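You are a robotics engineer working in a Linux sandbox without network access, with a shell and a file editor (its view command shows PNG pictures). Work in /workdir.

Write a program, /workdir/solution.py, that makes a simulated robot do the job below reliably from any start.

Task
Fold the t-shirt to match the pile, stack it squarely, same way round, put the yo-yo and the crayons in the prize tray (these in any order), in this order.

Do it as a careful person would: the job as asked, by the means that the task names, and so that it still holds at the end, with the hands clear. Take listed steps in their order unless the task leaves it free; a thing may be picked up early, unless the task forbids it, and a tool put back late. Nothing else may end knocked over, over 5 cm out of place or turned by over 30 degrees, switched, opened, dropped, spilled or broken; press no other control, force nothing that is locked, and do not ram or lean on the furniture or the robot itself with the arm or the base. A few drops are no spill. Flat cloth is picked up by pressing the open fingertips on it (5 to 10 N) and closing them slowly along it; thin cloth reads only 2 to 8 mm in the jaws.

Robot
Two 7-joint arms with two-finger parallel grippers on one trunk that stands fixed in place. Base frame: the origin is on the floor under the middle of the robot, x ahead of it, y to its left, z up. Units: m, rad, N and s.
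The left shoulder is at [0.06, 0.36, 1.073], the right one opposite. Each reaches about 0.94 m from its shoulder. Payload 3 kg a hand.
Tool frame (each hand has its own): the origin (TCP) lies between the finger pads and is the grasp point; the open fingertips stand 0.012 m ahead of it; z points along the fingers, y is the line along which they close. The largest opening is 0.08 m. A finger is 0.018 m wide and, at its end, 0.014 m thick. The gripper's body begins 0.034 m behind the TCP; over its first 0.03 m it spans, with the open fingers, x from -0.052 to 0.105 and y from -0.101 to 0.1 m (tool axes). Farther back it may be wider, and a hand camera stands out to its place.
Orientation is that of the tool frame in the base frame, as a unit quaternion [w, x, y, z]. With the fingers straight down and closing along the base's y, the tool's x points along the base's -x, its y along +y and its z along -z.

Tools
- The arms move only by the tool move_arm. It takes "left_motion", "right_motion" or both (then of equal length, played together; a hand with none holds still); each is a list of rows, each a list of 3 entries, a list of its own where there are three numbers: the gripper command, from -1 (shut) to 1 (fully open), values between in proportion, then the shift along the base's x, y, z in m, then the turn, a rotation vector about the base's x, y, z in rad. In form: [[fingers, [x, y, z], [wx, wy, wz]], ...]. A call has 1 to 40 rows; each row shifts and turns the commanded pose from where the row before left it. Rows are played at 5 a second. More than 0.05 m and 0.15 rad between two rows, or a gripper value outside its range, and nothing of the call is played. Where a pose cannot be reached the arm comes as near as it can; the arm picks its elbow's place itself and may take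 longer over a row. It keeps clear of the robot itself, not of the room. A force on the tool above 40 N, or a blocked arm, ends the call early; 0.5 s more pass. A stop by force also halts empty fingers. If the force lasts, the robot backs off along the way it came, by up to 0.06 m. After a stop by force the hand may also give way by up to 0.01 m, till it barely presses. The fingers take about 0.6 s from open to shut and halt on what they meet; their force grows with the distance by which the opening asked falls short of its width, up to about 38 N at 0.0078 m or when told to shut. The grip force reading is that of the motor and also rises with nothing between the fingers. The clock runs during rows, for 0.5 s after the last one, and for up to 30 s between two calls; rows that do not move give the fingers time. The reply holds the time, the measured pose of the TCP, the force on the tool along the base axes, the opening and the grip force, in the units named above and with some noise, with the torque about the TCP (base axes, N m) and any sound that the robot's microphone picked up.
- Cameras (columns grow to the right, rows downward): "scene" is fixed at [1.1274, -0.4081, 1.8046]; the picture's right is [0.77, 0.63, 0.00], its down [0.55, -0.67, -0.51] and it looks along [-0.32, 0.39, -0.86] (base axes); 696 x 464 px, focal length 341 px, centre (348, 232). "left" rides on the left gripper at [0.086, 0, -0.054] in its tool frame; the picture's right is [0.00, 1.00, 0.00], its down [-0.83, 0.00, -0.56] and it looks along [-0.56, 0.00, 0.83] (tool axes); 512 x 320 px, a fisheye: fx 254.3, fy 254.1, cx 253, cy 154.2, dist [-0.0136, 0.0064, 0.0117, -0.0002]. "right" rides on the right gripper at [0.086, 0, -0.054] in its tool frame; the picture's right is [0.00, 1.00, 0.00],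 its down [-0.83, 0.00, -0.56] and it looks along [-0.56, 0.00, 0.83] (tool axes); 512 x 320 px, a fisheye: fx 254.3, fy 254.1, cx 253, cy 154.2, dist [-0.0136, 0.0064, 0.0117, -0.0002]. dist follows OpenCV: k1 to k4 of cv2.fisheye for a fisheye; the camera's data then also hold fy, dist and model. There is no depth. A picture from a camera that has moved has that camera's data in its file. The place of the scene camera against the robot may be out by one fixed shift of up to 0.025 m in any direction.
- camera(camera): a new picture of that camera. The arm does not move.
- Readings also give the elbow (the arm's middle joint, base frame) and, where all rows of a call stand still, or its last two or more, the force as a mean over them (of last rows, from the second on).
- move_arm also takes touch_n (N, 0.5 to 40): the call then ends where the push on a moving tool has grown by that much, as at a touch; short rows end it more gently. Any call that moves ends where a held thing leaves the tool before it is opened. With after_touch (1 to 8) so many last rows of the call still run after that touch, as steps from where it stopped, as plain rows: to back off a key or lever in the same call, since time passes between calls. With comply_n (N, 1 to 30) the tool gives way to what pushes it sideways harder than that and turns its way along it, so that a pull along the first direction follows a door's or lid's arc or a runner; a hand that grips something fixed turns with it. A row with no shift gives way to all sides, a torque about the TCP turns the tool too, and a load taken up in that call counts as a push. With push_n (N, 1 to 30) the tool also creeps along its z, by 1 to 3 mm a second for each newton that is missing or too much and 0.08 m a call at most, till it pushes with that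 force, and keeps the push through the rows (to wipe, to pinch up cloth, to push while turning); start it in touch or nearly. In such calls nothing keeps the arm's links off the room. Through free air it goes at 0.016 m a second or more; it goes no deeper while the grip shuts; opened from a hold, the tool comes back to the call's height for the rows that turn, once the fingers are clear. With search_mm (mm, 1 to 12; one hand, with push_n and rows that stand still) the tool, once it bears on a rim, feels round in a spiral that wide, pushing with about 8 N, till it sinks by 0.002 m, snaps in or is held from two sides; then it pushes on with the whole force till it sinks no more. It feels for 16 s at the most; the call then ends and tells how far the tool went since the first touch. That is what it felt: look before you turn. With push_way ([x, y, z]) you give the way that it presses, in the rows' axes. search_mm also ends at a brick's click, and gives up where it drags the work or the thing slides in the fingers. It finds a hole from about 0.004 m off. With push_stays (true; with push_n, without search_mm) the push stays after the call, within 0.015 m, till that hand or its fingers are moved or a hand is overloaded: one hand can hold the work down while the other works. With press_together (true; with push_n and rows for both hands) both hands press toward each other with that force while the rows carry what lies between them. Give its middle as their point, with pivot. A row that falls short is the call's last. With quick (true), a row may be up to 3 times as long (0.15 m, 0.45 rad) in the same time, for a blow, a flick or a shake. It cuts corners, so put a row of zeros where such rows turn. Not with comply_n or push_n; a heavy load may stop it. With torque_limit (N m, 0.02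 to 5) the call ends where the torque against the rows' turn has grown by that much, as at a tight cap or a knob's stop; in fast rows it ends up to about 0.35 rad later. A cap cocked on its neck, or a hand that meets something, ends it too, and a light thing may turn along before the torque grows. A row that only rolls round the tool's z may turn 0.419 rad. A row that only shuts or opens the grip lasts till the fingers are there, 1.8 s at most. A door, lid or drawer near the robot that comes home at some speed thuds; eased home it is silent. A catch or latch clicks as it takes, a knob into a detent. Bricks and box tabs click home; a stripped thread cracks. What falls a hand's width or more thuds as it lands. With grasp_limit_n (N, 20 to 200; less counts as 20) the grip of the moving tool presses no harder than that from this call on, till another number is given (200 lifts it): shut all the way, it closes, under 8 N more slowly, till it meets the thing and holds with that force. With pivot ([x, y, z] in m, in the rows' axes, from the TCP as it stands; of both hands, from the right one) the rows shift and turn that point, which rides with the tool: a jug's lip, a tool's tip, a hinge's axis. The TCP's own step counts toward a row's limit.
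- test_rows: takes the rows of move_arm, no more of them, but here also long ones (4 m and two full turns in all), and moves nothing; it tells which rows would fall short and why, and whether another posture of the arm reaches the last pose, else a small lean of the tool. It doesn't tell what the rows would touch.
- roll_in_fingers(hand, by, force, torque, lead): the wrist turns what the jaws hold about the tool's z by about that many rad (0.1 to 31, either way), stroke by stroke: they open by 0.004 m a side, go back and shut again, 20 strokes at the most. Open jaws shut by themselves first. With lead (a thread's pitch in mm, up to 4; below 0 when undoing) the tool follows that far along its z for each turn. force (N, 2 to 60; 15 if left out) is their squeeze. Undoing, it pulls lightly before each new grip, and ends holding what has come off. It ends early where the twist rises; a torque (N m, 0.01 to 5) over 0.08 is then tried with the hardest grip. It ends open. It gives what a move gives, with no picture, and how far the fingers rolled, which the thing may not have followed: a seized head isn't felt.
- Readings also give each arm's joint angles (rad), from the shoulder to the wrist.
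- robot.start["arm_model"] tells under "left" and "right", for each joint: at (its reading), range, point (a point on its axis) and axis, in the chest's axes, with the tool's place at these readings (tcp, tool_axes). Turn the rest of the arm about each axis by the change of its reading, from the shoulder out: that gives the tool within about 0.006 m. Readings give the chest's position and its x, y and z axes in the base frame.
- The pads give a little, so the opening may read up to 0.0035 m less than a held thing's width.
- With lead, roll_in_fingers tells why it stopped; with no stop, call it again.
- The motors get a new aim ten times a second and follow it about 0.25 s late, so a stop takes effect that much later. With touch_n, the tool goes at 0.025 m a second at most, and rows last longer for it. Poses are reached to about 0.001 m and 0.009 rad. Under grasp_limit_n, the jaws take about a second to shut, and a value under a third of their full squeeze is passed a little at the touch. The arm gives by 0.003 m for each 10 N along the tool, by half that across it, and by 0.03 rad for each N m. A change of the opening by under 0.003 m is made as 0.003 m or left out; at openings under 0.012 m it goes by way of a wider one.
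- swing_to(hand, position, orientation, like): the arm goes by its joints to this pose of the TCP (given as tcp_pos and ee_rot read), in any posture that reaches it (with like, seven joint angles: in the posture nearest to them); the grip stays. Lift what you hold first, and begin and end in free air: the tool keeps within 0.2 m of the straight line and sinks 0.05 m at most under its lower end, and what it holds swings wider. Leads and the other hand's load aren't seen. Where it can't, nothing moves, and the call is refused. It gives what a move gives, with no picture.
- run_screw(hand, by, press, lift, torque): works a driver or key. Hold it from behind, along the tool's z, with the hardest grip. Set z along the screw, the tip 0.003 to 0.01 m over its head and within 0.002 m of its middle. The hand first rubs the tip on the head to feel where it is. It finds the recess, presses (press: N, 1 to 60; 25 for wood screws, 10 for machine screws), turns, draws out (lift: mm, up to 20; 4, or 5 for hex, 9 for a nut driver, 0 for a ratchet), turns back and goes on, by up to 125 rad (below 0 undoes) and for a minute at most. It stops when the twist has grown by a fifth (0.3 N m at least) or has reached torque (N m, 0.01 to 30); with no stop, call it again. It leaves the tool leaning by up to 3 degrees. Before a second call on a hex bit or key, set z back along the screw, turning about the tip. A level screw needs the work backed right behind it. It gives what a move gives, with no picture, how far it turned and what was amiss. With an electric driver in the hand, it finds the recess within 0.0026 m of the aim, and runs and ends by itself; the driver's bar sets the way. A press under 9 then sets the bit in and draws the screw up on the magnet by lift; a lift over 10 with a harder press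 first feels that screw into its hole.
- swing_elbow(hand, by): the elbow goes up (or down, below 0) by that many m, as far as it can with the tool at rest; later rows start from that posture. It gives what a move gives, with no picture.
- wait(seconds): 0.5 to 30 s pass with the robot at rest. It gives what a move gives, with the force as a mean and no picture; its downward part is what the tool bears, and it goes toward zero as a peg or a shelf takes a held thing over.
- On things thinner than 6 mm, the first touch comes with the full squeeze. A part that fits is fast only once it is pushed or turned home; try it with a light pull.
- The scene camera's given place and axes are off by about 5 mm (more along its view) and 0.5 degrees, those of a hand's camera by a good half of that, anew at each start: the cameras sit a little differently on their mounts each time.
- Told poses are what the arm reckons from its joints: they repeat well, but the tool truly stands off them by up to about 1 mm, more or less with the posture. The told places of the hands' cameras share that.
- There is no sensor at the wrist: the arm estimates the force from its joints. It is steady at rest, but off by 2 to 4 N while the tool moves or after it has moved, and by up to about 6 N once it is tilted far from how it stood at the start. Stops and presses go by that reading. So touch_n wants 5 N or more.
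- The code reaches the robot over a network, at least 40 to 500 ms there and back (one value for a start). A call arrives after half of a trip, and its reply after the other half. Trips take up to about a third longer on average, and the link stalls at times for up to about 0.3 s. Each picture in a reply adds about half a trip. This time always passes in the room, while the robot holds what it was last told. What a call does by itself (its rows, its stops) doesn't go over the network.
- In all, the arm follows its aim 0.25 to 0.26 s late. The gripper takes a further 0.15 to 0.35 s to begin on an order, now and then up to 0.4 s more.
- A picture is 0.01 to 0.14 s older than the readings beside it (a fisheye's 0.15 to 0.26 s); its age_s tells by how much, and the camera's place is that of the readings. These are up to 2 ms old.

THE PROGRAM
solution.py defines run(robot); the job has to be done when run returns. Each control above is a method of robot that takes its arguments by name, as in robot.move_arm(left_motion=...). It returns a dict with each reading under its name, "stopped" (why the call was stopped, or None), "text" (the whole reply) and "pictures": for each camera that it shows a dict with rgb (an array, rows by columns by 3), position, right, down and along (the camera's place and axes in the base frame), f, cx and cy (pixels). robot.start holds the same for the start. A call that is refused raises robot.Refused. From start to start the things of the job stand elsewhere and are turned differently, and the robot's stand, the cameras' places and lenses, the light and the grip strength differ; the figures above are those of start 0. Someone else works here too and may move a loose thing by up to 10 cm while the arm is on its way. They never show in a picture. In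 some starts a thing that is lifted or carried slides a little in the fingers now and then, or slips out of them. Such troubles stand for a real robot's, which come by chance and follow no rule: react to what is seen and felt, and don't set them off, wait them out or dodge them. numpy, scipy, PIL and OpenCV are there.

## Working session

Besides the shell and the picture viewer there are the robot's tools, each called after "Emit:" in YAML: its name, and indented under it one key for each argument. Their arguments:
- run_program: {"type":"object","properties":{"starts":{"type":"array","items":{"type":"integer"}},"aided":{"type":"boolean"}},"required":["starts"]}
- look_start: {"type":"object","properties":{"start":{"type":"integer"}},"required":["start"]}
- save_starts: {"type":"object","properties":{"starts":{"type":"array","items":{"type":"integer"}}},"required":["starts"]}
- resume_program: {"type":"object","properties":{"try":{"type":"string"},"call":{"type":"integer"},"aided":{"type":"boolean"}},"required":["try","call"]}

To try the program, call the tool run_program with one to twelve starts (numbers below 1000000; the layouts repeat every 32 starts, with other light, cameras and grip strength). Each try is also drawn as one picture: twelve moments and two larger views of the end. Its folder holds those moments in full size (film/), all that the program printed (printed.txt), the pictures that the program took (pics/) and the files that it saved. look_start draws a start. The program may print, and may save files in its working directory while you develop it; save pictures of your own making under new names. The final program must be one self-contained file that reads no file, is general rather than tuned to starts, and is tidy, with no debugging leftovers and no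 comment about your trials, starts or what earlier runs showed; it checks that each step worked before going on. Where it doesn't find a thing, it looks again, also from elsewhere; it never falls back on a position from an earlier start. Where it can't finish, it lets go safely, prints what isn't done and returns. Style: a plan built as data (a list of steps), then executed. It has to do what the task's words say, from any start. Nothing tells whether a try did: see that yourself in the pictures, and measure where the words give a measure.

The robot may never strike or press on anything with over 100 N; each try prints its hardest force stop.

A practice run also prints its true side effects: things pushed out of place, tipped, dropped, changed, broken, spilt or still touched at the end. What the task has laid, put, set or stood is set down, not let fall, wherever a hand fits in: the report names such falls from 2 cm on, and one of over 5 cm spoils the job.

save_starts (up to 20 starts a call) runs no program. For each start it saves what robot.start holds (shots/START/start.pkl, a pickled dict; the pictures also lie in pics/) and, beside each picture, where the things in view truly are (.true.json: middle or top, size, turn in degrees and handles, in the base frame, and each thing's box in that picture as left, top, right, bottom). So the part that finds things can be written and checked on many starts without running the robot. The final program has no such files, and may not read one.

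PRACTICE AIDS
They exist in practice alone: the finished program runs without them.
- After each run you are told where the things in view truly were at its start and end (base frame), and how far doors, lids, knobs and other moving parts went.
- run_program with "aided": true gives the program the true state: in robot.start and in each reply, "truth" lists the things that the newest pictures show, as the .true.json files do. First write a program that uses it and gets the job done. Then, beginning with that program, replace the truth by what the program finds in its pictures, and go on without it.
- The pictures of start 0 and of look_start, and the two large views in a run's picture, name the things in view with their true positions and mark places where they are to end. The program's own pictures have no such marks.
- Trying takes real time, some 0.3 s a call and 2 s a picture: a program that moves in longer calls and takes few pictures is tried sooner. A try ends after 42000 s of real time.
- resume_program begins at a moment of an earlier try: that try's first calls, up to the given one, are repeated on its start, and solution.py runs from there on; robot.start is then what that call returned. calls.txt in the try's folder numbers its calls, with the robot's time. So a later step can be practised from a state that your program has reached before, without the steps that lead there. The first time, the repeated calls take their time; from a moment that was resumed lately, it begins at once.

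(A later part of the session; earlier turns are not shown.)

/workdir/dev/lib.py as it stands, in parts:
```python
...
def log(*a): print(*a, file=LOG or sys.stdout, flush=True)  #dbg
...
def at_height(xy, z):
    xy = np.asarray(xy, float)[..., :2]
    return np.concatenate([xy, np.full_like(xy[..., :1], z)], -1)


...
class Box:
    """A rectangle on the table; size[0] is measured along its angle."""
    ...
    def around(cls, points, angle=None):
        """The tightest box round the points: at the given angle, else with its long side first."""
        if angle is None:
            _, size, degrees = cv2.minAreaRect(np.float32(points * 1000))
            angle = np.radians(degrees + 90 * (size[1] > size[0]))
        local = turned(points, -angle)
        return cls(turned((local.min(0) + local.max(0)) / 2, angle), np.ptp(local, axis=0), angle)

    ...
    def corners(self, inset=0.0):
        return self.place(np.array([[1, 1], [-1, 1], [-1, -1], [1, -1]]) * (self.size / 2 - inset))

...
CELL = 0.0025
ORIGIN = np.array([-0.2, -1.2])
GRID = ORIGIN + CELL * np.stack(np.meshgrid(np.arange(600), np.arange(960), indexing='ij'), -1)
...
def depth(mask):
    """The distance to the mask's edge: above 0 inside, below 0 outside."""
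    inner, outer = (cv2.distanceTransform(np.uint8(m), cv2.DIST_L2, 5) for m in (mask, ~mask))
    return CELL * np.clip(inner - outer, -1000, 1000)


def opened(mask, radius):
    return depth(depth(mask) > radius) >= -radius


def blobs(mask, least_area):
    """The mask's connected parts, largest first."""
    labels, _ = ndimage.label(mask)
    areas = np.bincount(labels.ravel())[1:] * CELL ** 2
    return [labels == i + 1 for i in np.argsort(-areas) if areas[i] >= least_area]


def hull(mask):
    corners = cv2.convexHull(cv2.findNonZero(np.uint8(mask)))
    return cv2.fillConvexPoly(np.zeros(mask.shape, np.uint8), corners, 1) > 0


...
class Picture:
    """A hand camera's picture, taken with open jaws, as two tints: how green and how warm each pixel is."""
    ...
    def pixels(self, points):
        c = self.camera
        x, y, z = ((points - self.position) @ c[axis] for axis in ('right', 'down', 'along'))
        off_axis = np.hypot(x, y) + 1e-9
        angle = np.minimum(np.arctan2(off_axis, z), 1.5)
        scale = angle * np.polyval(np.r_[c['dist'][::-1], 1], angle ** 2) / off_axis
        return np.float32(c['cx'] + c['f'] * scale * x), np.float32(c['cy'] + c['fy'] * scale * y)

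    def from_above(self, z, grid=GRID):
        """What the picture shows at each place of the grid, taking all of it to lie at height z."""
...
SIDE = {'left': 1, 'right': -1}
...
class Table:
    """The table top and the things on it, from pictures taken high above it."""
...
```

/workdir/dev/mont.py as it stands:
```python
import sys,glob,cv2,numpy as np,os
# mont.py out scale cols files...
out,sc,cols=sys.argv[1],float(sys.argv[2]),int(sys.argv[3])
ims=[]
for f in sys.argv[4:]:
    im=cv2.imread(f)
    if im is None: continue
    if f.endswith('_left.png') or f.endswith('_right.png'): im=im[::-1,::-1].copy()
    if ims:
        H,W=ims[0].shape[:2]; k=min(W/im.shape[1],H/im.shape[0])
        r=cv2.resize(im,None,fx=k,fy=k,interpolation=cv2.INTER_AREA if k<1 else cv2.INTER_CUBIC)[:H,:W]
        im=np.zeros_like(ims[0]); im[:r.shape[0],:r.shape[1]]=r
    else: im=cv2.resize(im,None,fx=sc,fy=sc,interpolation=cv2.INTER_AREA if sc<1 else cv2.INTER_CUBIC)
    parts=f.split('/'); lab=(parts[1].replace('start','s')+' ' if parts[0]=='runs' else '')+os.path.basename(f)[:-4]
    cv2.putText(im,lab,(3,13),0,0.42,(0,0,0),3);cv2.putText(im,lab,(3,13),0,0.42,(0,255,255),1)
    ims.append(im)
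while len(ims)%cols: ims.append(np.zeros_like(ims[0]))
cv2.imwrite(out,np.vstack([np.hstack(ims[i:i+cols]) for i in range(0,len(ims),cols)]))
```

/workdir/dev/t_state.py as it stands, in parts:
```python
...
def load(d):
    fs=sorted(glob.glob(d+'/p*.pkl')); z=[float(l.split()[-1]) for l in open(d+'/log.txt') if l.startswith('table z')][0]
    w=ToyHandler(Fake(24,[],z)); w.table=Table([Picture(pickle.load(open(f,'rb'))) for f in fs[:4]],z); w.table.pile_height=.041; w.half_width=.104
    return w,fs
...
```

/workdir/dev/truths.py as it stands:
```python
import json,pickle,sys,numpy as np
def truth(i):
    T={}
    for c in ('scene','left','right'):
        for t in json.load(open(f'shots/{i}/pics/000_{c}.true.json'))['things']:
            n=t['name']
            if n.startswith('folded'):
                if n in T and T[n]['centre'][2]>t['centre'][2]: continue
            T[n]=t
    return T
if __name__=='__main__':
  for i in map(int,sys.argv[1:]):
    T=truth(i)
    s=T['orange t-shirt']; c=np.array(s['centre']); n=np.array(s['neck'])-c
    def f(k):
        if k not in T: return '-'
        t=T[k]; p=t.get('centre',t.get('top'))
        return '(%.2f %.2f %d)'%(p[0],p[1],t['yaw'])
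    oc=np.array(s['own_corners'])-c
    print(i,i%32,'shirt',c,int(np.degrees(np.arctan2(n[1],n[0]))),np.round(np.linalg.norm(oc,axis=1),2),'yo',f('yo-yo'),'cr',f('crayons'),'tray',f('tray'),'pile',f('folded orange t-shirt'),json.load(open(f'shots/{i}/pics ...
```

```bash
cd /workdir; cat src/h_toys.py src/i_plan.py; cat dev/e12.py dev/build.py
```

```text
# ---------------------------------------------------------------- the toys

TOY_FORCE, TOY_GRIP = 20, 0.018
# A toy is set down on the tray's floor, or let go just over it where the rim is in the way of a far-leaning hand.
TRAY_FLOORS = (0.004, 0.012, 0.02)
CARRY_HEIGHT = 0.042
LIFTED = np.array([0, 0, CARRY_HEIGHT, 0, 0, 0])


def is_round(toy):
    return toy.size[0] < 1.3 * toy.size[1]


def strain(hand, position, lean):
    """The cost of reaching beyond what is easy; it is over 1 for what is out of reach."""
    return 4 * overstretch(hand, position, lean) + 10 * (overstretch(hand, position, lean, UTMOST_STRETCH) > 0)


class Job(Stacker):
    def locate(self, name, picture):
        """Updates a thing's place from a picture that shows the whole of it."""
        view = picture.from_above(self.table.z + 0.7 * HEIGHT[name])
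        found = [blob for blob in things_in(view, name, self.table.from_edge > -0.02)[:1] if wholly_seen(blob, view)]
        if found:
            self.table.things[name] = Box.around(GRID[found[0]])
            log('   found', name, self.table.things[name]); draw(self, picture, None, along_edges(self.table.things[name].corners(), 0.008), 0.7 * HEIGHT[name], self.table.things[name].centre, (150, 120))  #dbg
        return bool(found)

    def find(self, name):
        last, extent = self.table.things[name].centre, Box.around(GRID[self.table.top]).facing(0)
        sweep = [(extent.place(extent.size * share), 0.55) for share in product((0.1, -0.2), (0.25, 0, -0.25))]
        for target, height in [(last, 0.32), (last + [0.05, 0], 0.55), *sweep]:
            if self.locate(name, self.look(target, height)):
                if length(self.table.things[name].centre - target) > 0.04 or height > 0.4:
                    self.locate(name, self.look(self.table.things[name].centre, 0.32))
                return self.table.things[name]
        raise Trouble(f'the {name} is not in sight')

    def grasps(self, name, hand):
        """The best ways to take the toy across its width, one for each tilt of the hand: (cost, tilt, pose).

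        A hand that leans far out may also take it short of its middle."""
        toy, found = self.table.things[name], []
        closings = way(np.arange(0, np.pi, np.pi / 12) if is_round(toy) else np.array([toy.angle + np.pi / 2]))
        yaws = np.concatenate([yaws_for(hand, toy.centre, closing) for closing in closings])
        for tilt, short in [*product(np.arange(-0.7, 0.45, 0.1), [0]), *product((-0.7, -0.6, -0.45), [0.25 * toy.size[0] - 0.003])]:
            poses = [np.r_[toy.centre + short * way(yaw), self.table.z + TOY_GRIP, yaw, tilt * way(yaw)] for yaw in yaws]
            costs = [strain(hand, pose[:3], pose[4:]) + 10 * self.table.clash(pose, WIDE_OPEN, [name])
                     + 0.004 * abs(pose[3] - middle_yaw(hand, pose)) for pose in poses]
            if min(costs) < 1:
                found.append((min(costs) + 0.03 * abs(tilt) + short, tilt, poses[np.argmin(costs)]))
        return found

    def plan_carry(self, name, places, misfit, floors=(0,)):
        """The best (cost, hand, pose to take, pose to put) for moving a toy to one of the places, keeping it level.

        misfit(places, rim) rates the places, given the outline of the toy and the fingers about its middle.
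        The floors are the heights at which it may be let go."""
        toy, plans = self.table.things[name], []
        rim = way(np.arange(8) * np.pi / 4) * toy.size[1] / 2 if is_round(toy) else along_edges(toy.corners(), 0.02) - toy.centre
        for hand in SIDE:
            for (cost, tilt, take), twist in product(self.grasps(name, hand), np.arange(-2.55, 2.6, 0.15)):
                yaw = middle_yaw(hand, places.mean(0)) + twist
                put = np.r_[turned(take[:2] - toy.centre, yaw - take[3]), take[2], yaw, tilt * way(yaw)]
                fingers = Box(put[:2], np.array([0.022, toy.size[1] + 0.04]), yaw).corners()
                fits = cost + misfit(places, np.vstack([turned(rim, yaw - take[3]), fingers])) + 0.002 * abs(yaw - take[3])
                fits += 10 * (np.abs(yaw - middle_yaw(hand, places)) > YAW_PLAY)
                for floor in floors:
                    shifts = at_height(places, floor)
                    costs = fits + 3 * (floor - floors[0]) + strain(hand, put[:3] + shifts, put[4:])
                    best = np.argsort(costs)[:25]
                    if costs[best[0]] < min([1] + [plan[0] for plan in plans]):
                        costs = costs[best] + 20 * self.table.clash(put, toy.size[1] + 0.008, [name], shifts[best])
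                        plans.append((costs.min(), hand, take, put + np.pad(shifts[best[costs.argmin()]], (0, 3))))
        return min(plans, key=lambda plan: plan[0], default=None)

    def draw_nearer(self, name):
        """Presses the fingertips lightly on a toy that is too far off to take, and slides it toward the robot."""
        arms, toy = self.arms, self.table.things[name]
        hand = min(SIDE, key=lambda hand: length(toy.centre - SHOULDER[hand][:2]))
        outward = unit(toy.centre - SHOULDER[hand][:2])
        top = at_height(toy.centre - 0.019 * outward, self.table.z + HEIGHT[name] + fingertip_drop(0.7))
        yaw = middle_yaw(hand, top) + wrap(bearing(-outward) - middle_yaw(hand, top))
        above = np.r_[top + [0, 0, 0.02], yaw, 0.7 * outward]
        pulls = -0.11 * way(angles_about(bearing(outward), 0.6))
        pull = max(pulls, key=lambda pull: min(0.06, self.table.room(toy.centre + np.outer((0.5, 1), pull), [name]).min()))
        log('draw_nearer', name, hand, above, pull)  #dbg
        if strain(hand, top, above[4:]) > 1 or self.table.clash(above, 0, [name]):
            raise Trouble(f'the {name} is out of reach')
        arms.gap[hand] = 0.015
        arms.travel({**ASIDE, hand: above}, self.table.z + 0.14)
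        arms.touch_down(hand, 0.028, 5)
        arms.move({hand: arms.pose(hand) + np.pad(pull, (0, 4))}, speed=0.04, push_n=5, push_way=[0, 0, -1])
        arms.move({hand: arms.pose(hand) + LIFTED}, speed=0.1)
        toy.centre = toy.centre + pull

    def way_between(self, name, hand, take, put):
        """Poses low over the table from one place to another, by way of a point that keeps hand and toy off other things."""
        vias = np.vstack([(take + put)[:2] / 2, GRID[::16, ::16][self.table.from_edge[::16, ::16] > 0.03]])
        costs, poses = 0.01 * (length(vias - take[:2]) + length(vias - put[:2])), []
        for share in np.linspace(0, 1, 13):
            pose = take + share * (put - take) + LIFTED
            shifts = at_height((vias - vias[0]) * (1 - abs(2 * share - 1)), 0)
            places = pose[:3] + shifts
            costs += self.table.clash(pose, WIDE_OPEN, [name], shifts - [0, 0, 0.01]) + 3 * overstretch(hand, places, pose[4:])
            for cloth in ['pile'] if self.on_pile else ['pile', 'shirt']:
                costs += np.maximum(0.055 - self.table.things[cloth].outside(places[:, :2]), 0)
            poses.append(pose + np.pad(shifts, ((0, 0), (0, 3))))
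        return np.array(poses)[:, costs.argmin()]

    def carry(self, name, hand, take, put):
        arms, toy = self.arms, self.table.things[name]
        log('carry', name, hand, take, put)  #dbg
        arms.gap[hand] = WIDE_OPEN
        arms.travel({**ASIDE, hand: shifted(hand, take, -0.06 * tool_axes(take)[:, 2])}, self.table.z + 0.14)
        arms.move({hand: take}, speed=0.02, touch_n=10)
        view = arms.picture(hand).from_above(take[2])
        between = view['seen'] & (length(GRID - toy.centre) < 0.02)
        log('   between', between.sum(), view['table'][between].sum())  #dbg
        if length((arms.pose(hand) - take)[:3]) > 0.006 or (view['table'] & between).sum() > 0.6 * between.sum():
            raise Trouble(f'the {name} is not between the fingers')
        arms.jaws([hand], 0, grasp_limit_n=TOY_FORCE)
        if abs(arms.width(hand) - toy.size[1]) > 0.015:
            raise Trouble(f'the {name} is not in the jaws')
        arms.move({hand: self.way_between(name, hand, take, put)}, speed=0.15, ease=2)
        arms.move({hand: put - [0, 0, 0.001, 0, 0, 0]}, speed=0.012, touch_n=7)
        if arms.pose(hand)[2] > put[2] + 0.012:
            arms.move({hand: self.way_between(name, hand, put, take)}, speed=0.15, ease=2)
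            raise Trouble(f'something is in the way of the {name}')
        arms.jaws([hand], arms.width(hand) + 0.01)
        arms.move({hand: arms.pose(hand) + 1.5 * LIFTED}, speed=0.1)
        turn = put[3] - take[3]
        self.table.things[name] = Box(put[:2] + turned(toy.centre - take[:2], turn), toy.size, toy.angle + turn)

    def put_in_tray(self, name):
        """Where no hand reaches both the toy and the tray, the toy is passed on by way of the table."""
        others = [self.table.things[other] for other in TOYS if other != name]
        for _ in range(6):
            tray, toy = self.find('tray'), self.find(name)
            if tray.outside(toy.centre) < -0.02:
                return
            nearest = max(SIDE, key=lambda hand: reach_to_spare(hand, tray.centre))
            kept_free = min(tray.corners(0.042), key=lambda corner: length(corner - SHOULDER[nearest][:2]))
            more_to_come = any(tray.outside(other.centre) > 0 for other in others)

            def in_tray(spots, rim):
                outline = spots[:, None] + rim
                margins = [tray.size[i] / 2 - 0.005 - np.abs(tray.local(outline)[..., i]).max(1) for i in (0, 1)]
                margins = np.array(margins + [other.outside(outline).min(1) for other in others])
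                hogging = np.maximum(0.047 - length(outline - kept_free).min(1), 0) * more_to_come
                return (10 * np.maximum(0.003 - margins, 0) + np.maximum(0.011 - margins, 0)).sum(0) + 5 * hogging

            def on_table(spots, rim):
                spare = np.min([reach_to_spare(hand, spots, UPRIGHT_REACH) for hand in SIDE], 0)
                return 3 * np.maximum(0.13 - self.table.room(spots, [name]), 0) + 3 * np.maximum(0.03 - spare, 0) + 0.02 * length(spots - tray.centre)
            plan = self.plan_carry(name, GRID[::2, ::2][tray.outside(GRID[::2, ::2]) < -0.02], in_tray, TRAY_FLOORS)
            if (not plan or plan[0] > 0.06) and reach_to_spare(nearest, toy.centre, UPRIGHT_REACH) < 0:
                plan = self.plan_carry(name, GRID[::8, ::8][self.table.from_edge[::8, ::8] > 0.1], on_table)
            log('plan', plan)  #dbg
            if plan:
                self.carry(name, *plan[1:])
            elif max(reach_to_spare(hand, toy.centre, UPRIGHT_REACH) for hand in SIDE) < 0.03:
                self.draw_nearer(name)
            else:
                raise Trouble('the tray is out of reach')
        raise Trouble(f'the {name} is not in the tray')

    def check_tray(self):
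        tray = self.find('tray')
        for name in TOYS:
            if tray.outside(self.find(name).centre) > -0.02:
                raise Trouble(f'the {name} is not in the tray')

    def back_off(self):
        """Sets down what the hands hold and takes them away."""
        arms = self.arms
        for hand in SIDE:
            if not arms.gap[hand] and arms.width(hand) > 0.025:
                arms.touch_down(hand, arms.pose(hand)[2] - self.table.z - 0.015)
        holding = [hand for hand in SIDE if not arms.gap[hand] and arms.pose(hand)[2] > self.table.z + 0.1]
        if holding:
            arms.move({hand: shifted(hand, arms.pose(hand), [0, 0, self.table.z + 0.09 - arms.pose(hand)[2]]) for hand in holding}, speed=0.12)
        if shut := [hand for hand in SIDE if not arms.gap[hand]]:
            self.let_go(shut)

    def clear_work_area(self):
        """Moves aside any toy that lies where the shirt is to be spread."""
        _, neck, angle = self.lay_site(('right', 'left'), self.fold_line(-1), self.table.things['pile'].centre, TOYS)
        area, heap = Box.around(neck + turned(PATTERN, angle), angle), self.table.things['shirt']
        places = GRID[::8, ::8][self.table.from_edge[::8, ::8] > 0.05]
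        places = places[np.min([box.outside(places) for box in (heap, self.berth or heap)], 0) > 0.085]
        for name in 2 * TOYS:
            if area.outside(self.table.things[name].corners()).min() < 0.04:
                toy = self.find(name)

                def misfit(spots, rim):
                    outline = spots[:, None] + rim
                    return (np.maximum(0.12 - area.outside(outline).min(1), 0) + 0.03 * length(spots - toy.centre)
                            + 3 * np.maximum(0.035 - self.table.room(outline, [name]).min(1), 0))
                plan = self.plan_carry(name, places, misfit)
                log('park', name, area, plan)  #dbg
                if plan and area.outside(plan[3][:2]) > area.outside(toy.centre) + 0.02:
                    self.carry(name, *plan[1:])

    def withdraw(self):
        self.arms.travel(ASIDE, self.table.z + 0.2 if self.table else LOOKOUT['left'][2])


# ---------------------------------------------------------------- the plan

@dataclass
class Step:
    """After a failure, mend runs and the plan goes on from so many steps back. When the tries are used up, the job
    goes on if the step is not vital; otherwise only the steps that tidy up are still taken."""
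    aim: str
    action: Callable
    tries: int = 3
    back: int = 0
    mend: Callable = None
    vital: bool = True
    tidies: bool = False


PLAN = [
    Step('find the things on the table', Job.survey, tries=2),
    Step('feel the height of the table', Job.feel_table),
    Step('measure the pile', Job.measure_pile),
    Step('move the toys out of the way', Job.clear_work_area, tries=5, vital=False),
    Step('lay the shirt flat', Job.lay_flat, tries=4),
    Step('fold its sides under', Job.fold_sides, tries=4, back=1),
    Step('slide the pile to where both hands reach it', Job.fetch_pile, mend=Job.see_pile),
    Step('fold the shirt in half onto the pile', Job.stack, back=3),
    Step('see that it lies neatly', Job.check_stack, tries=4, back=4, mend=Job.unstack, vital=False),
    Step('slide the pile back', Job.return_pile, mend=Job.find_pile_again, vital=False, tidies=True),
    *(Step(f'put the {toy} in the tray', partial(Job.put_in_tray, name=toy), tries=6, vital=False) for toy in TOYS),
    Step('see that both toys lie in the tray', Job.check_tray, tries=2, back=2, vital=False),
    Step('take the hands away', Job.withdraw, tidies=True),
]


def attempt(job, action):
    """Returns whether the action worked. If not, the hands have let go."""
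    try:
        action(job)
        return True
    except (Trouble, job.arms.robot.Refused) as trouble:
        print('Trouble:', trouble)
        log('trouble', trouble)  #dbg
        with suppress(Trouble, job.arms.robot.Refused):
            job.back_off()
        return False


def run(robot):
    job, failures, undone = Job(robot), Counter(), []
    setup(job)  #dbg
    index, given_up = 0, False
    while index < len(PLAN):
        step = PLAN[index]
        log('STEP', step.aim)  #dbg
        if given_up and not step.tidies:
            undone.append(step.aim)
        elif not attempt(job, step.action):
            failures[index] += 1
            if failures[index] < step.tries:
                if not step.mend or attempt(job, step.mend) or not job.on_pile:
                    index -= step.back
                continue
            undone.append(step.aim)
            given_up = given_up or step.vital
        index += 1
    print('Not done: ' + '; '.join(undone) if undone else 'All done.')


class X: half, taper, inset, gap, speed, redo, order, top, back, roll, waist = -0.008, 0.006, 0.038, 0.06, 0.18, [], 1, 1, 1, 0, 0
LOW = dict(top=0.166, back=0.92)
STARTS = {2: dict(LOW, roll=.25), 33: dict(LOW, roll=.25), 0: dict(LOW), 4: dict(LOW, roll=.4, redo=[0]),
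          40: dict(order=-1), 46: dict(order=-1, roll=.4), 6: dict(order=-1, roll=.25), 107: dict(order=-1), 31: dict(order=-1, roll=.25), 59: dict(order=-1, redo=[0]),
          21: dict(LOW, order=-1, roll=-.15), 16: dict(top=.172, back=.85)}
def setup(job):
    st = int(os.getcwd().split('start')[-1])
    X.redo = []
    if 'runs' in os.getcwd():
        for k, v in STARTS.get(st, {}).items(): setattr(X, k, v)
import glob,sys,re
# build.py [final] [extra files...]
args=sys.argv[1:]; final='final' in args; extra=[a for a in args if a.endswith('.py')]
src=''.join(open(f).read() for f in sorted(glob.glob('src/*.py'))+extra)
if final:
    src=''.join(l for l in src.splitlines(True) if not l.rstrip().endswith('#dbg'))
open('dev/lib.py' if 'lib' in args else 'solution.py','w').write(src.rstrip()+'\n')
```

```bash
cd /workdir; cat dev/ed.py dev/state.py dev/t_fake.py; ls dev
```

```text
def sub(f,a,b):
    f='/workdir/'+f; s=open(f).read(); assert a in s,(f,a[:60]); open(f,'w').write(s.replace(a,b))
def between(f,a,b,new):
    f='/workdir/'+f; s=open(f).read(); i=s.index(a); j=s.index(b,i) if b else len(s); open(f,'w').write(s[:i]+new+s[j:])
"""rebuilds the planner's state at the first log line that starts with `mark`"""
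import pickle,glob,re,os,sys
sys.path.insert(0,'/workdir/dev')
import lib
from lib import *
from fake import Fake
def state(run,mark):
    d='/workdir/runs/'+run; t=open(d+'/log.txt').read(); t=t[:t.index('\n'+mark)]
    os.chdir('/workdir'); job=Job(Fake(int(run.split('start')[1])%32 if not os.path.exists('shots/'+run.split('start')[1]) else int(run.split('start')[1]))); os.chdir('/workdir/tmp')
    ev=lambda s:eval(s,{'Box':Box,'array':np.array,'np':np}); P=lambda n:Picture(pickle.load(open(f'{d}/{n}.pkl','rb')))
    names=re.findall(r'p\d\d\d_\w+',t[:t.index('STEP feel')])
    z=float(re.search(r'table z (\S+)',t)[1]); job.table=Table([P(n) for n in names],z if os.environ.get('Z') is None else float(re.search(r'survey (\S+)',t)[1])); job.table.z=z; job.table.pile_height=.041
    for n,b in re.findall(r'found (\S+) (Box.*)',t): job.table.things[n]=ev(b)
    for n,b in re.findall(r'^carry (\S+) \w+ \[.*\] \[(.*)\]',t,re.M): job.table.things[n].centre=np.array(b.split()[:2],float)
    piles=[ev(b) for b in re.findall(r'^pile (Box.*)',t,re.M)]; job.home=piles[0]; job.table.things['pile']=piles[-1]; job.half_width=job.home.size[1]/2-.003
    job.berth=ev(re.search(r'^berth (.*)',t,re.M)[1])
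    if m:=re.search(r'(p\d\d\d_\w+)[^\n]*\n   strip (Box.*\)\)) widths',t):
        job.shirt=job.shirt_in(P(m[1])); job.strip=ev(m[2])
    job.P=P; job.last=re.findall(r'p\d\d\d_\w+',t)[-1]
    return job
import sys,os,time,io,contextlib,traceback
sys.path.insert(0,'/workdir/dev')
import lib
from lib import *
from fake import Fake
from multiprocessing import Pool
REAL=lib.attempt; from pickle import dump as pickle_dump
def one(st):
    os.chdir('/workdir'); r=Fake(st); d='tmp/f_start%d'%st; os.makedirs(d,exist_ok=True); os.chdir(d); t=time.time(); lib.LOG=open('log.txt','w'); out=io.StringIO()
    for f in os.listdir('.'):
        if f!='log.txt': os.remove(f)
    if len(sys.argv)>4: lib.pickle=type('P',(),{'dump':staticmethod(lambda *a:0)})
    from plot import plot
    def attempt(job,action,real=REAL):
        ok=real(job,action)
        if job.table and 'pile' in job.table.things and not os.path.exists('plot.png') and (not ok or action is Job.fetch_pile):
            plot(job,str(st)); job.arms.robot.Refused; pickle_dump(job,open('job.pkl','wb'))
            if os.environ.get('STOP'): raise SystemExit
        return ok
    lib.attempt=attempt
    try:
        with contextlib.redirect_stdout(out): run(r)
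    except SystemExit: pass
    except Exception: out.write(traceback.format_exc()[-700:])
    ok=[r.th['tray'].outside(r.th[n].centre)<-.02 for n in TOYS]; e=r.th['pile'].local(r.xy)
    return '%d %.0fs sim%.0f %s toys%s off%s %s'%(st,time.time()-t,r.d['clock'],' '.join(r.events),sum(ok),np.round((e.max(0)+e.min(0))/2,3),out.getvalue().strip().replace('\n','|'))
if __name__=='__main__':
    S=sorted(map(int,os.listdir('/workdir/shots'))) if sys.argv[1]=='all' else list(map(int,sys.argv[1:]))
    if sys.argv[1]=='all': sys.argv+=[0]*4
    cv2.setNumThreads(1)
    with Pool(2) as p:
        for l in p.imap(one,S): print(l,flush=True)
base0.py
build.py
core.py
corners.py
e1.py
e10.py
e11.py
e12.py
e2.py
e3.py
e4.py
e5.py
e6.py
e7.py
e8.py
e9.py
ed.py
edges.py
fake.py
flare.py
flat_aided.py
last.sh
lib.py
mont.py
plot.py
res.py
shirts.py
speed.py
stages.py
state.py
t_fake.py
t_fit.py
t_geo.py
t_heap.py
t_state.py
tablefit.py
top.py
truths.py
```

View /workdir/start0/pics/000_scene.png

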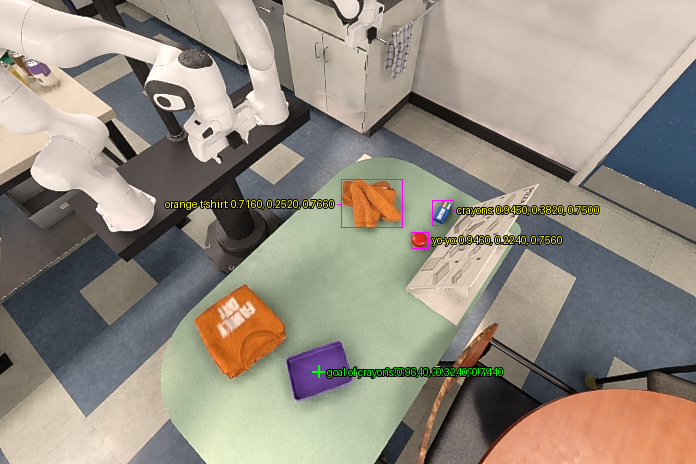

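```bash
cd /workdir; cat dev/fake.py dev/plot.py; cat > dev/t_top.py <<'E'
"""table/fixture masks of real runs"""
import sys,glob,re,pickle,os
sys.path.insert(0,'/workdir/dev')
from lib import *
ims=[]
for run in sys.argv[2:]:
    d='/workdir/runs/'+run; t=open(d+'/log.txt').read()
    names=re.findall(r'p\d\d\d_\w+',t[:t.index('table z')]); z=float(re.search(r'survey (\S+)',t)[1]); zf=float(re.search(r'table z (\S+)',t)[1])
    P=[Picture(pickle.load(open(f'{d}/{n}.pkl','rb'))) for n in names]
    z=zf if os.environ.get('F') else z
    T=Table(P,z); acc=np.zeros(GRID.shape[:2]+(3,)); w=np.zeros(GRID.shape[:2])+1e-6
    for p in P:
        s=p.from_above(z)['seen']; acc+=cv2.remap(np.ascontiguousarray(p.rgb[...,::-1]),*p.pixels(at_height(GRID,z)),1)*s[...,None]; w+=s
    im=np.uint8(acc/w[...,None])
    for m,c in ((T.top,(255,0,0)),(T.fixtures,(0,0,255))):
        cv2.drawContours(im,cv2.findContours(np.uint8(m),0,1)[0],-1,c,3)
    for b in T.things.values(): cv2.polylines(im,[np.int32((b.corners()-ORIGIN)/CELL)[:,::-1].copy()],True,(255,255,255),2)
    im=cv2.resize(im[::-1,::-1][:480,80:-80],None,fx=float(sys.argv[1]),fy=float(sys.argv[1]),interpolation=3); cv2.putText(im,'%s %.3f %.3f'%(run,z,zf),(2,12),0,.4,(0,255,255)); ims.append(im)
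c=min(4,len(ims)); ims+=[0*ims[0]]*(-len(ims)%c); cv2.imwrite('/workdir/tmp/m.png',np.vstack([np.hstack(ims[i:i+c]) for i in range(0,len(ims),c)]))
E
python3 dev/build.py lib dev/e12.py; python3 dev/t_top.py .42 $(ls runs | grep ^025)
```

```text
"""kinematic stand-in with painted pictures and a geometric cloth, to catch coding errors and check planning on all stands"""
import numpy as np,pickle,cv2
from scipy.spatial.transform import Rotation as R
import lib
from lib import *
from truths import truth
COL={'table':(130,175,135),'cloth':(205,115,45),'yo-yo':(200,35,35),'crayons':(30,90,190),'tray':(110,50,170),'white':(225,225,225)}
MAT=np.stack(np.meshgrid(np.arange(-.47,.01,.003),np.arange(-.27,.27,.003)),-1).reshape(-1,2)
MAT=MAT[[cv2.pointPolygonTest(np.float32(PATTERN),p.tolist(),False)>0 for p in MAT]]
PRINT=(np.abs(MAT-PRINT_MIDDLE)<[.035,.06]).all(1)
class Fake:
    class Refused(Exception): pass
    def __init__(s,start):
        s.start=pickle.load(open(f'/workdir/shots/{start}/start.pkl','rb')); s.d=dict(s.start); T=truth(start); rng=np.random.default_rng(start)
        P=lambda k:np.array(T[k].get('centre',T[k].get('top'))[:2]); A=lambda k:np.radians(T[k]['yaw']); F='folded orange t-shirt'; L='pizza box leaflet'; H='orange t-shirt'
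        s.zt=T['yo-yo']['foot_top_z'][0]
        pairs=[(P(H),(-.135,.36)),(P('tray'),(.15,-.3))]+([(P(F),(-.16,-.33))] if F in T else [])+([(P(L),(.255,.33))]*3 if L in T else [])
        a,b=(np.array(x) for x in zip(*pairs)); ang=np.angle(((a-a.mean(0))@[1,1j]*np.conj((b-b.mean(0))@[1,1j])).sum())
        s.table=Box(a.mean(0)-turned(b.mean(0),ang),np.array([.7,1.2]),ang)
        s.th={'yo-yo':Box(P('yo-yo'),np.array([.054,.054]),0),'crayons':Box(P('crayons'),np.array([.092,.04]),A('crayons')),'tray':Box(P('tray'),np.array([.17,.12]),A('tray')),
              'pile':Box(P(F),np.array([.244,.215]),A(F)+np.pi/2) if F in T else Box(s.table.place([-.16,rng.uniform(-.38,-.28)]),np.array([.244,.215]),ang+rng.uniform(-.25,.25))}
        s.leaf=Box(s.table.place([.255,.33]),np.array([.193,.42]),ang)
        while min(s.leaf.outside(s.th[k].corners()).min() for k in TOYS)<.03: s.leaf.centre=s.leaf.centre+.005*way(ang)
        tip=np.array(T[H]['own_corners'][3][:2]); s.xy=P(H)+turned(MAT-[-.2,0],0)*.25; k=length(MAT-SLEEVE)<.15
        s.xy[k]=tip+turned(MAT[k]-SLEEVE,bearing(tip-P(H))-1.45)*.7
        s.state='heap'; s.up=False; s.held={}; s.toy={}; s.top=0; s.events=[]; s.rel={}; s.side=1
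    def floor(s,p): return s.zt+.041*(s.th['pile'].outside(p[:2])<0)
    def wait(s,seconds): return s.d
    def move_arm(s,touch_n=None,grasp_limit_n=None,push_n=None,push_way=None,**kw):
        d=s.d=dict(s.d,stopped=None,text=''); assert len({len(v) for v in kw.values()})==1
        for k,rows in kw.items():
            h=k[:-7]; p=np.array(d[h+'_tcp_pos']); r=R.from_quat(np.roll(d[h+'_ee_rot'],-1)); assert 1<=len(rows)<=40
            for g,dp,dr in rows:
                assert np.linalg.norm(dp)<=0.05 and np.linalg.norm(dr)<=0.15,(dp,dr)
                p=p+dp; r=R.from_rotvec(dr)*r
                if h in s.held: s.top=max(s.top,p[2]-s.zt)
                for n in TOYS:
                    if push_n and length(s.th[n].centre-p[:2])<.04: s.th[n].centre=s.th[n].centre+dp[:2]
                if touch_n==18:
                    b=s.th['pile']
                    if b.outside((p-dp)[:2])<.0105+.012*length(r.as_matrix()[:2,2]):
                        f=lambda q:p[:2]+turned(q-(p-dp)[:2],dr[2])
                        if b.outside(s.xy.mean(0))<0: s.xy=f(s.xy)
                        b.centre=f(b.centre); b.angle+=dr[2]
                elif touch_n and p[2]<s.floor(p)+0.012: p[2]=s.floor(p)+0.012; d['stopped']='touch'; break
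            yaw=bearing(r.as_matrix()[:,1]); w=(g+1)*.04
            if g==-1 and h not in s.held and h not in s.toy and grasp_limit_n:
                n=[n for n in TOYS if length(s.th[n].centre-p[:2])<.028]
                if n: s.toy[h]=(n[0],s.th[n[0]].angle-yaw)
                elif length(s.xy-p[:2]).min()<.01: s.held[h]=(p[:2],yaw)
                else: s.events.append('miss')
            if h in s.toy:
                n,a=s.toy[h]; s.th[n].centre=p[:2]; s.th[n].angle=a+yaw; w=max(w,s.th[n].size[1])
                if g>-1: del s.toy[h]; s.events.append('%s%s%.0f'%(n[0],h[0],1e3*(p[2]-s.zt)))
            if h in s.held:
                w=max(w,.006 if s.state=='strip' else .003)
                if s.state=='heap' and s.top>.4 and p[2]<s.zt+.06:
                    u=unit(np.array(rows[len(rows)//2][1][:2])); m=turned(MAT-SLEEVE,-bearing(SLEEVE-HEM*[1,-1])); m[:,1]=np.clip(m[:,1],-.08,.08)
                    s.xy=p[:2]+turned(m*[.97,1]+[.02,0],bearing(u)); s.state='cone'; s.held[h]=(p[:2],yaw)
                if g>-1: s.rel[h]=(*s.held.pop(h),p[:2],yaw)
            d[h+'_tcp_pos']=p.tolist(); d[h+'_ee_rot']=np.roll(r.as_quat(),1).tolist(); d[h+'_gripper_width']=w
        if s.rel and not s.held: s.released(list(s.rel.values())); s.rel={}; s.top=0
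        d['clock']+=0.7+0.2*len(rows)
        return d
    def released(s,G):
        a=np.array([g[0] for g in G]); b=np.array([g[2] for g in G])
        if len(G)==1:
            if s.state=='bundle' and s.top>.2:
                u=unit(s.xy.mean(0)-a[0]); n=turned(u,np.pi/2); s.xy-=2*np.outer((s.xy-a[0])@n,n); s.up=True; s.state='turned'
            s.xy=b[0]+turned(s.xy-a[0],G[0][3]-G[0][1]); s.events.append('one')
        elif s.top<.2 and s.state!='turned':
            n=turned(unit(a[1]-a[0]),np.pi/2); n*=np.sign((s.xy.mean(0)-a[0])@n); e=np.minimum((s.xy-a[0])@n,0); s.xy-=2*np.outer(e,n); s.state={'flat':'side','side':'strip'}.get(s.state,s.state); s.events.append(s.state)
        else:
            src=s.xy
            if s.state in('cone','diag','flat'):
                a=np.array([MAT[(length(s.xy-q)+(0 if s.state=='cone' else s.under)).argmin()] for q in a]); src=MAT
            m=turned(src-a[0],-bearing(a[1]-a[0])); s.under=m[:,1]*np.sign(m[PRINT,1].mean())<-.01; ang=bearing(b[1]-b[0])
            m[:,1]=(np.abs(m[:,1])-.015)*np.sign(turned(s.last-b[0],-ang)[1]); s.xy=b[0]+turned(m,ang)
            s.state={'cone':'diag','diag':'flat','strip':'turned'}.get(s.state,s.state); s.up=True; s.events.append(s.state)
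        bad=[n for n,b in [*s.th.items(),('leaf',s.leaf)] if b.outside(s.xy).min()<-.008 and not(n=='pile' and s.state=='turned')]+['edge']*int(s.table.outside(s.xy).max()>.03)
        if bad: s.events[-1]+='!'+'+'.join(bad)
    def test_rows(s,**kw):
        for rows in kw.values():
            assert len(rows)<=40 and sum(np.linalg.norm(r[1]) for r in rows)<4 and sum(np.linalg.norm(r[2]) for r in rows)<12.5
        assert len({len(v) for v in kw.values()})==1
        T=[np.array(s.d[k[:-7]+'_tcp_pos'])+np.cumsum([r[1] for r in rows],0) for k,rows in kw.items()]; s.last=np.mean([t[-5,:2] for t in T],0)
        return {'text':'every row is in reach'}
    def camera(s,camera):
        shot=dict(s.start['pictures'][camera])
        if camera=='scene': return {'pictures':{'scene':shot}}
        M=R.from_quat(np.roll(s.d[camera+'_ee_rot'],-1)).as_matrix()
        shot.update(position=s.d[camera+'_tcp_pos']+M@CAMERA_PLACE,right=M[:,1],down=M@unit([-.83,0,-.56]),along=M@unit([-.56,0,.83]))
        pic=Picture(shot); im=np.full((320,512,3),150,np.uint8); px=lambda p:np.int32(np.rint(np.stack(pic.pixels(p),-1)))
        def poly(c,z,k): cv2.fillPoly(im,[px(at_height(along_edges(c,.01),s.zt+z))],COL[k])
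        poly(s.table.corners(),0,'table'); poly(s.leaf.corners(),0,'white')
        for n,b in reversed(s.th.items()):
            for z in np.linspace(0,HEIGHT.get(n,.041),4): poly(b.centre+.027*way(np.arange(16)*np.pi/8) if n=='yo-yo' else b.corners(),z,'cloth' if n=='pile' else n)
        b=s.th['pile']; poly(Box(b.place([-.035,0]),np.array([.07,.12]),b.angle).corners(),.041,'white')
        pts=np.c_[s.table.place(np.clip(s.table.local(s.xy),-s.table.size/2-.005,s.table.size/2+.005)),s.zt+.004+.049*(b.outside(s.xy)<0)]
        for k,sel in (('cloth',slice(None)),('white',PRINT&s.up)):
            m=np.zeros((320,512),np.uint8); q=px(pts[sel]); q=q[(q>=0).all(1)&(q<[512,320]).all(1)]; m[q[:,1],q[:,0]]=1
            im[cv2.morphologyEx(m,cv2.MORPH_CLOSE,np.ones((5,5)))>0]=COL[k]
        im[255:,110:145]=im[255:,360:395]=225
        return {'pictures':{camera:dict(shot,rgb=im)}}
from lib import *
def plot(job,name,extra=()):
    t=job.table; im=np.zeros(GRID.shape[:2]+(3,),np.uint8); im[t.top]=(90,140,90); im[t.fixtures]=(200,200,200)
    px=lambda p: np.int32(np.rint((np.asarray(p)-ORIGIN)/CELL))[...,::-1]
    for h in SIDE:
        for r in (.25,.85,.9): cv2.circle(im,px(SHOULDER[h][:2]).tolist(),int(r/CELL),(255,255,0) if h=='left' else (255,0,255),1)
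    for n,b in t.things.items(): cv2.polylines(im,[px(b.corners())],True,(0,140,255) if n in('pile','shirt') else (0,0,255),2)
    for b in (job.berth,*extra):
        if b: cv2.polylines(im,[px(b.corners())],True,(255,255,255),1)
    im=im[120:560,100:840][::-1,::-1].copy(); cv2.putText(im,name,(5,60),0,1.2,(0,255,255),2); cv2.imwrite('plot.png',im)
```

View /workdir/tmp/m.png

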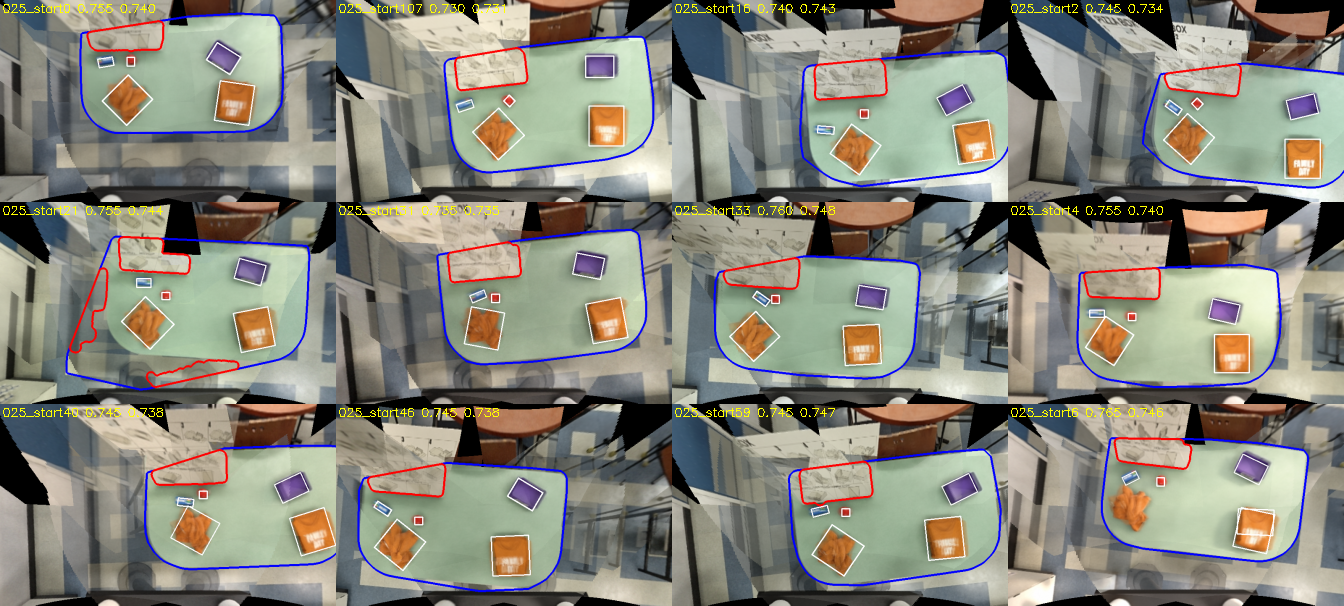

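```bash
cd /workdir; cat > dev/t_tint.py <<'E'
import sys,glob,re,pickle,os
sys.path.insert(0,'/workdir/dev')
from lib import *
for d in sorted(glob.glob('/workdir/runs/02[45]_*')):
    t=open(d+'/log.txt').read()
    names=re.findall(r'p\d\d\d_\w+',t[:t.index('table z')]); z=float(re.search(r'table z (\S+)',t)[1])
    P=[Picture(pickle.load(open(f'{d}/{n}.pkl','rb'))) for n in names]; V=[p.from_above(z) for p in P]
    n=sum(v['table']*1 for v in V); s=sum(v['seen']*1 for v in V)
    top=hull(blobs(opened((n>=s*.75)&(s>0),.02),.1)[0]); D=depth(top); o=[]
    for p,v in zip(P,V):
        g,w,c=cv2.split(cv2.remap(p.tints,*p.pixels(at_height(GRID,z)),1))
        a=(depth(n>=s*.75)>.01)&(D>.01)&v['seen']; b=(D<-.03)&(D>-.2)&v['seen']&(abs(w)<.35)
        o.append('%.2f/%.2f|%.2f'%(np.percentile(g[a],1),np.median(g[a]),np.percentile(g[b],98)))
    print(d[14:],*o,Box.around(GRID[top]).size)
E
python3 dev/t_tint.py
```

```text
024_start17 0.06/0.11|0.07 0.09/0.12|0.09 0.07/0.12|0.06 0.09/0.12|0.11 [1.163 0.707]
024_start19 0.07/0.11|0.09 0.08/0.12|0.05 0.08/0.12|0.04 0.08/0.12|0.05 [1.199 0.705]
024_start20 0.07/0.12|0.11 0.10/0.13|0.05 0.08/0.13|0.04 0.10/0.13|0.05 [1.191 0.701]
024_start22 0.06/0.11|0.08 0.09/0.12|0.05 0.08/0.12|0.07 0.09/0.12|0.11 [1.198 0.704]
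024_start24 0.05/0.12|0.09 0.10/0.13|0.05 0.08/0.13|0.06 0.11/0.14|0.11 [1.206 0.711]
024_start25 0.07/0.12|0.10 0.09/0.12|0.05 0.08/0.12|0.05 0.09/0.13|0.05 [1.214 0.711]
024_start30 0.06/0.10|0.09 0.09/0.11|0.04 0.07/0.11|0.04 0.09/0.11|0.04 [1.201 0.704]
024_start32 0.08/0.12|0.08 0.09/0.13|0.04 0.09/0.13|0.03 0.10/0.13|0.04 [1.193 0.696]
024_start49 0.06/0.11|0.08 0.08/0.12|0.04 0.07/0.11|0.04 0.08/0.12|0.04 [1.202 0.711]
024_start50 0.07/0.11|0.12 0.09/0.12|0.03 0.08/0.12|0.03 0.09/0.12|0.04 [1.202 0.709]
024_start56 0.06/0.11|0.09 0.08/0.12|0.04 0.08/0.12|0.08 0.09/0.12|0.11 [1.203 0.707]
024_start9 0.08/0.12|0.09 0.09/0.12|0.05 0.08/0.12|0.05 0.10/0.13|0.05 [1.207 0.709]
025_start0 0.07/0.12|0.04 0.09/0.13|0.04 0.07/0.12|0.05 0.08/0.12|0.03 [1.202 0.712]
025_start107 0.07/0.12|0.09 0.10/0.12|0.04 0.08/0.13|0.05 0.10/0.13|0.04 [1.208 0.715]
025_start16 0.03/0.12|0.10 0.10/0.12|0.04 0.09/0.12|0.04 0.09/0.13|0.05 [1.205 0.708]
025_start2 0.02/0.12|0.07 0.09/0.13|0.04 0.08/0.13|0.04 0.10/0.13|0.05 [1.208 0.705]
025_start21 0.08/0.15|0.11 0.09/0.12|0.06 0.08/0.15|0.15 0.09/0.13|0.04 [1.211 0.726]
025_start31 0.07/0.12|0.07 0.10/0.12|0.04 0.08/0.12|0.05 0.10/0.13|0.05 [1.206 0.708]
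025_start33 0.07/0.12|0.05 0.09/0.13|0.04 0.06/0.12|0.04 0.09/0.13|0.05 [1.199 0.708]
025_start4 0.07/0.11|0.05 0.07/0.12|0.09 0.07/0.11|0.05 0.08/0.12|0.09 [1.193 0.706]
025_start40 0.05/0.11|0.07 0.09/0.12|0.04 0.07/0.12|0.04 0.08/0.12|0.04 [1.203 0.709]
025_start46 0.09/0.12|0.04 0.09/0.12|0.04 0.08/0.13|0.04 0.10/0.13|0.05 [1.219 0.711]
025_start59 0.06/0.12|0.11 0.10/0.13|0.04 0.07/0.13|0.04 0.10/0.13|0.04 [1.206 0.706]
025_start6 0.06/0.11|0.13 0.09/0.11|0.10 0.07/0.11|0.14 0.09/0.11|0.14 [1.196 0.71 ]
```

```bash
cd /workdir; cat > dev/t_wb.py <<'E'
import sys,glob,re,pickle,os
sys.path.insert(0,'/workdir/dev')
from lib import *
def wb(shot):
    red, green, blue = cv2.split(np.log(cv2.GaussianBlur(np.float32(shot['rgb']), (0, 0), 0.8) + 4))
    tints = np.dstack([green - (red + blue) / 2, red - blue]); rows, columns = np.indices(red.shape)
    across, down = np.abs(columns - shot['cx']) / shot['f'], (rows - shot['cy']) / shot['f']
    return np.median(tints[(np.abs(across - 0.49) < 0.04) & (np.abs(down - 0.45) < 0.03)], 0)
for f in sorted(glob.glob('/workdir/runs/025_start21/p00[1-8]*.pkl')): print(f[-14:],wb(pickle.load(open(f,'rb'))))
A=np.array([wb(pickle.load(open(f,'rb'))['pictures'][h]) for f in glob.glob('/workdir/shots/*/start.pkl') for h in SIDE])
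print(np.percentile(A,[0,2,10,50,90,98,100],axis=0).T)
A=np.array([wb(pickle.load(open(f,'rb'))) for f in glob.glob('/workdir/runs/02[45]*/p00[1-4]*.pkl')])
print(np.percentile(A,[0,2,10,50,90,98,100],axis=0).T)
E
python3 dev/t_wb.py; python3 dev/mont.py tmp/m.png .6 4 runs/025_start21/p00[1-4]*.png
```

```text
/p001_left.pkl [0.069 0.101]
p002_right.pkl [ 0.021 -0.005]
/p003_left.pkl [0.062 0.097]
p004_right.pkl [ 0.017 -0.01 ]
p005_right.pkl [ 0.025 -0.013]
/p006_left.pkl [0.064 0.092]
/p007_left.pkl [0.062 0.073]
/p008_left.pkl [0.064 0.092]
[[-0.02  -0.01  -0.002  0.014  0.026  0.032  0.06 ]
 [-0.141 -0.082 -0.034  0.036  0.1    0.143  0.208]]
[[-0.006 -0.005 -0.     0.015  0.032  0.04   0.069]
 [-0.042 -0.035 -0.009  0.055  0.117  0.13   0.142]]
```

View /workdir/tmp/m.png

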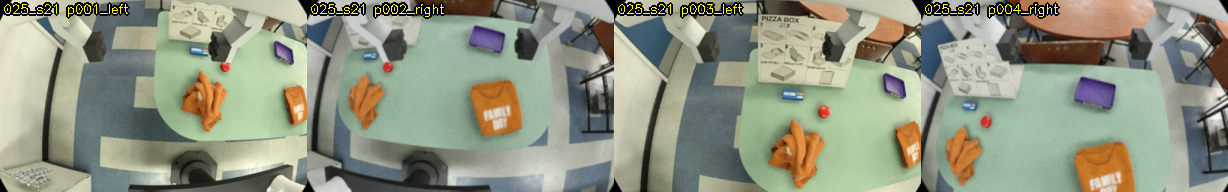

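```bash
cd /workdir; cat >> dev/t_wb.py <<'E'
print()
for d in sorted(glob.glob('/workdir/runs/025_*')):
    o=[]
    for h in SIDE:
        A=np.array([wb(pickle.load(open(f,'rb'))) for f in sorted(glob.glob(d+'/p*%s.pkl'%h))]); o.append('%s first %s dev %s %s'%(h[0],A[0],(A-A[0]).min(0),(A-A[0]).max(0)))
    print(d[14:],*o)
E
python3 dev/t_wb.py | tail -12
```

```text
025_start0 l first [0.011 0.005] dev [-0.002 -0.006] [0.019 0.052] r first [0.017 0.033] dev [-0.002 -0.011] [0.001 0.   ]
025_start107 l first [0.024 0.072] dev [-0.003 -0.029] [0.003 0.   ] r first [0.027 0.06 ] dev [-0.007 -0.012] [0.028 0.023]
025_start16 l first [0.037 0.003] dev [-0.009 -0.023] [0. 0.] r first [0.013 0.01 ] dev [-0.01 -0.05] [0.01  0.058]
025_start2 l first [0.011 0.066] dev [ 0.    -0.005] [0.003 0.015] r first [ 0.014 -0.025] dev [-0.009 -0.011] [0.003 0.058]
025_start21 l first [0.069 0.101] dev [-0.011 -0.028] [0. 0.] r first [ 0.021 -0.005] dev [-0.011 -0.013] [0.004 0.094]
025_start31 l first [0.004 0.038] dev [-0.01  -0.009] [0.001 0.011] r first [0.013 0.069] dev [-0.012 -0.019] [0.016 0.105]
025_start33 l first [0.038 0.037] dev [-0.014 -0.031] [0.043 0.017] r first [0.034 0.009] dev [-0.009 -0.045] [0.001 0.007]
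025_start4 l first [-0.001  0.122] dev [-0.005 -0.031] [0.003 0.01 ] r first [0.036 0.117] dev [-0.024 -0.023] [0.002 0.157]
025_start40 l first [0.005 0.056] dev [-0.003  0.   ] [0.    0.001] r first [0.012 0.13 ] dev [-0.004 -0.019] [0.    0.032]
025_start46 l first [0.022 0.062] dev [-0.006 -0.04 ] [0.006 0.041] r first [0.03  0.119] dev [-0.013 -0.035] [0.    0.009]
025_start59 l first [0.028 0.056] dev [-0.001 -0.017] [0.002 0.   ] r first [0.033 0.036] dev [-0.007 -0.013] [0.005 0.056]
025_start6 l first [0.002 0.083] dev [-0.008 -0.014] [0.    0.062] r first [0.009 0.045] dev [-0.02 -0.01] [0.006 0.187]
```

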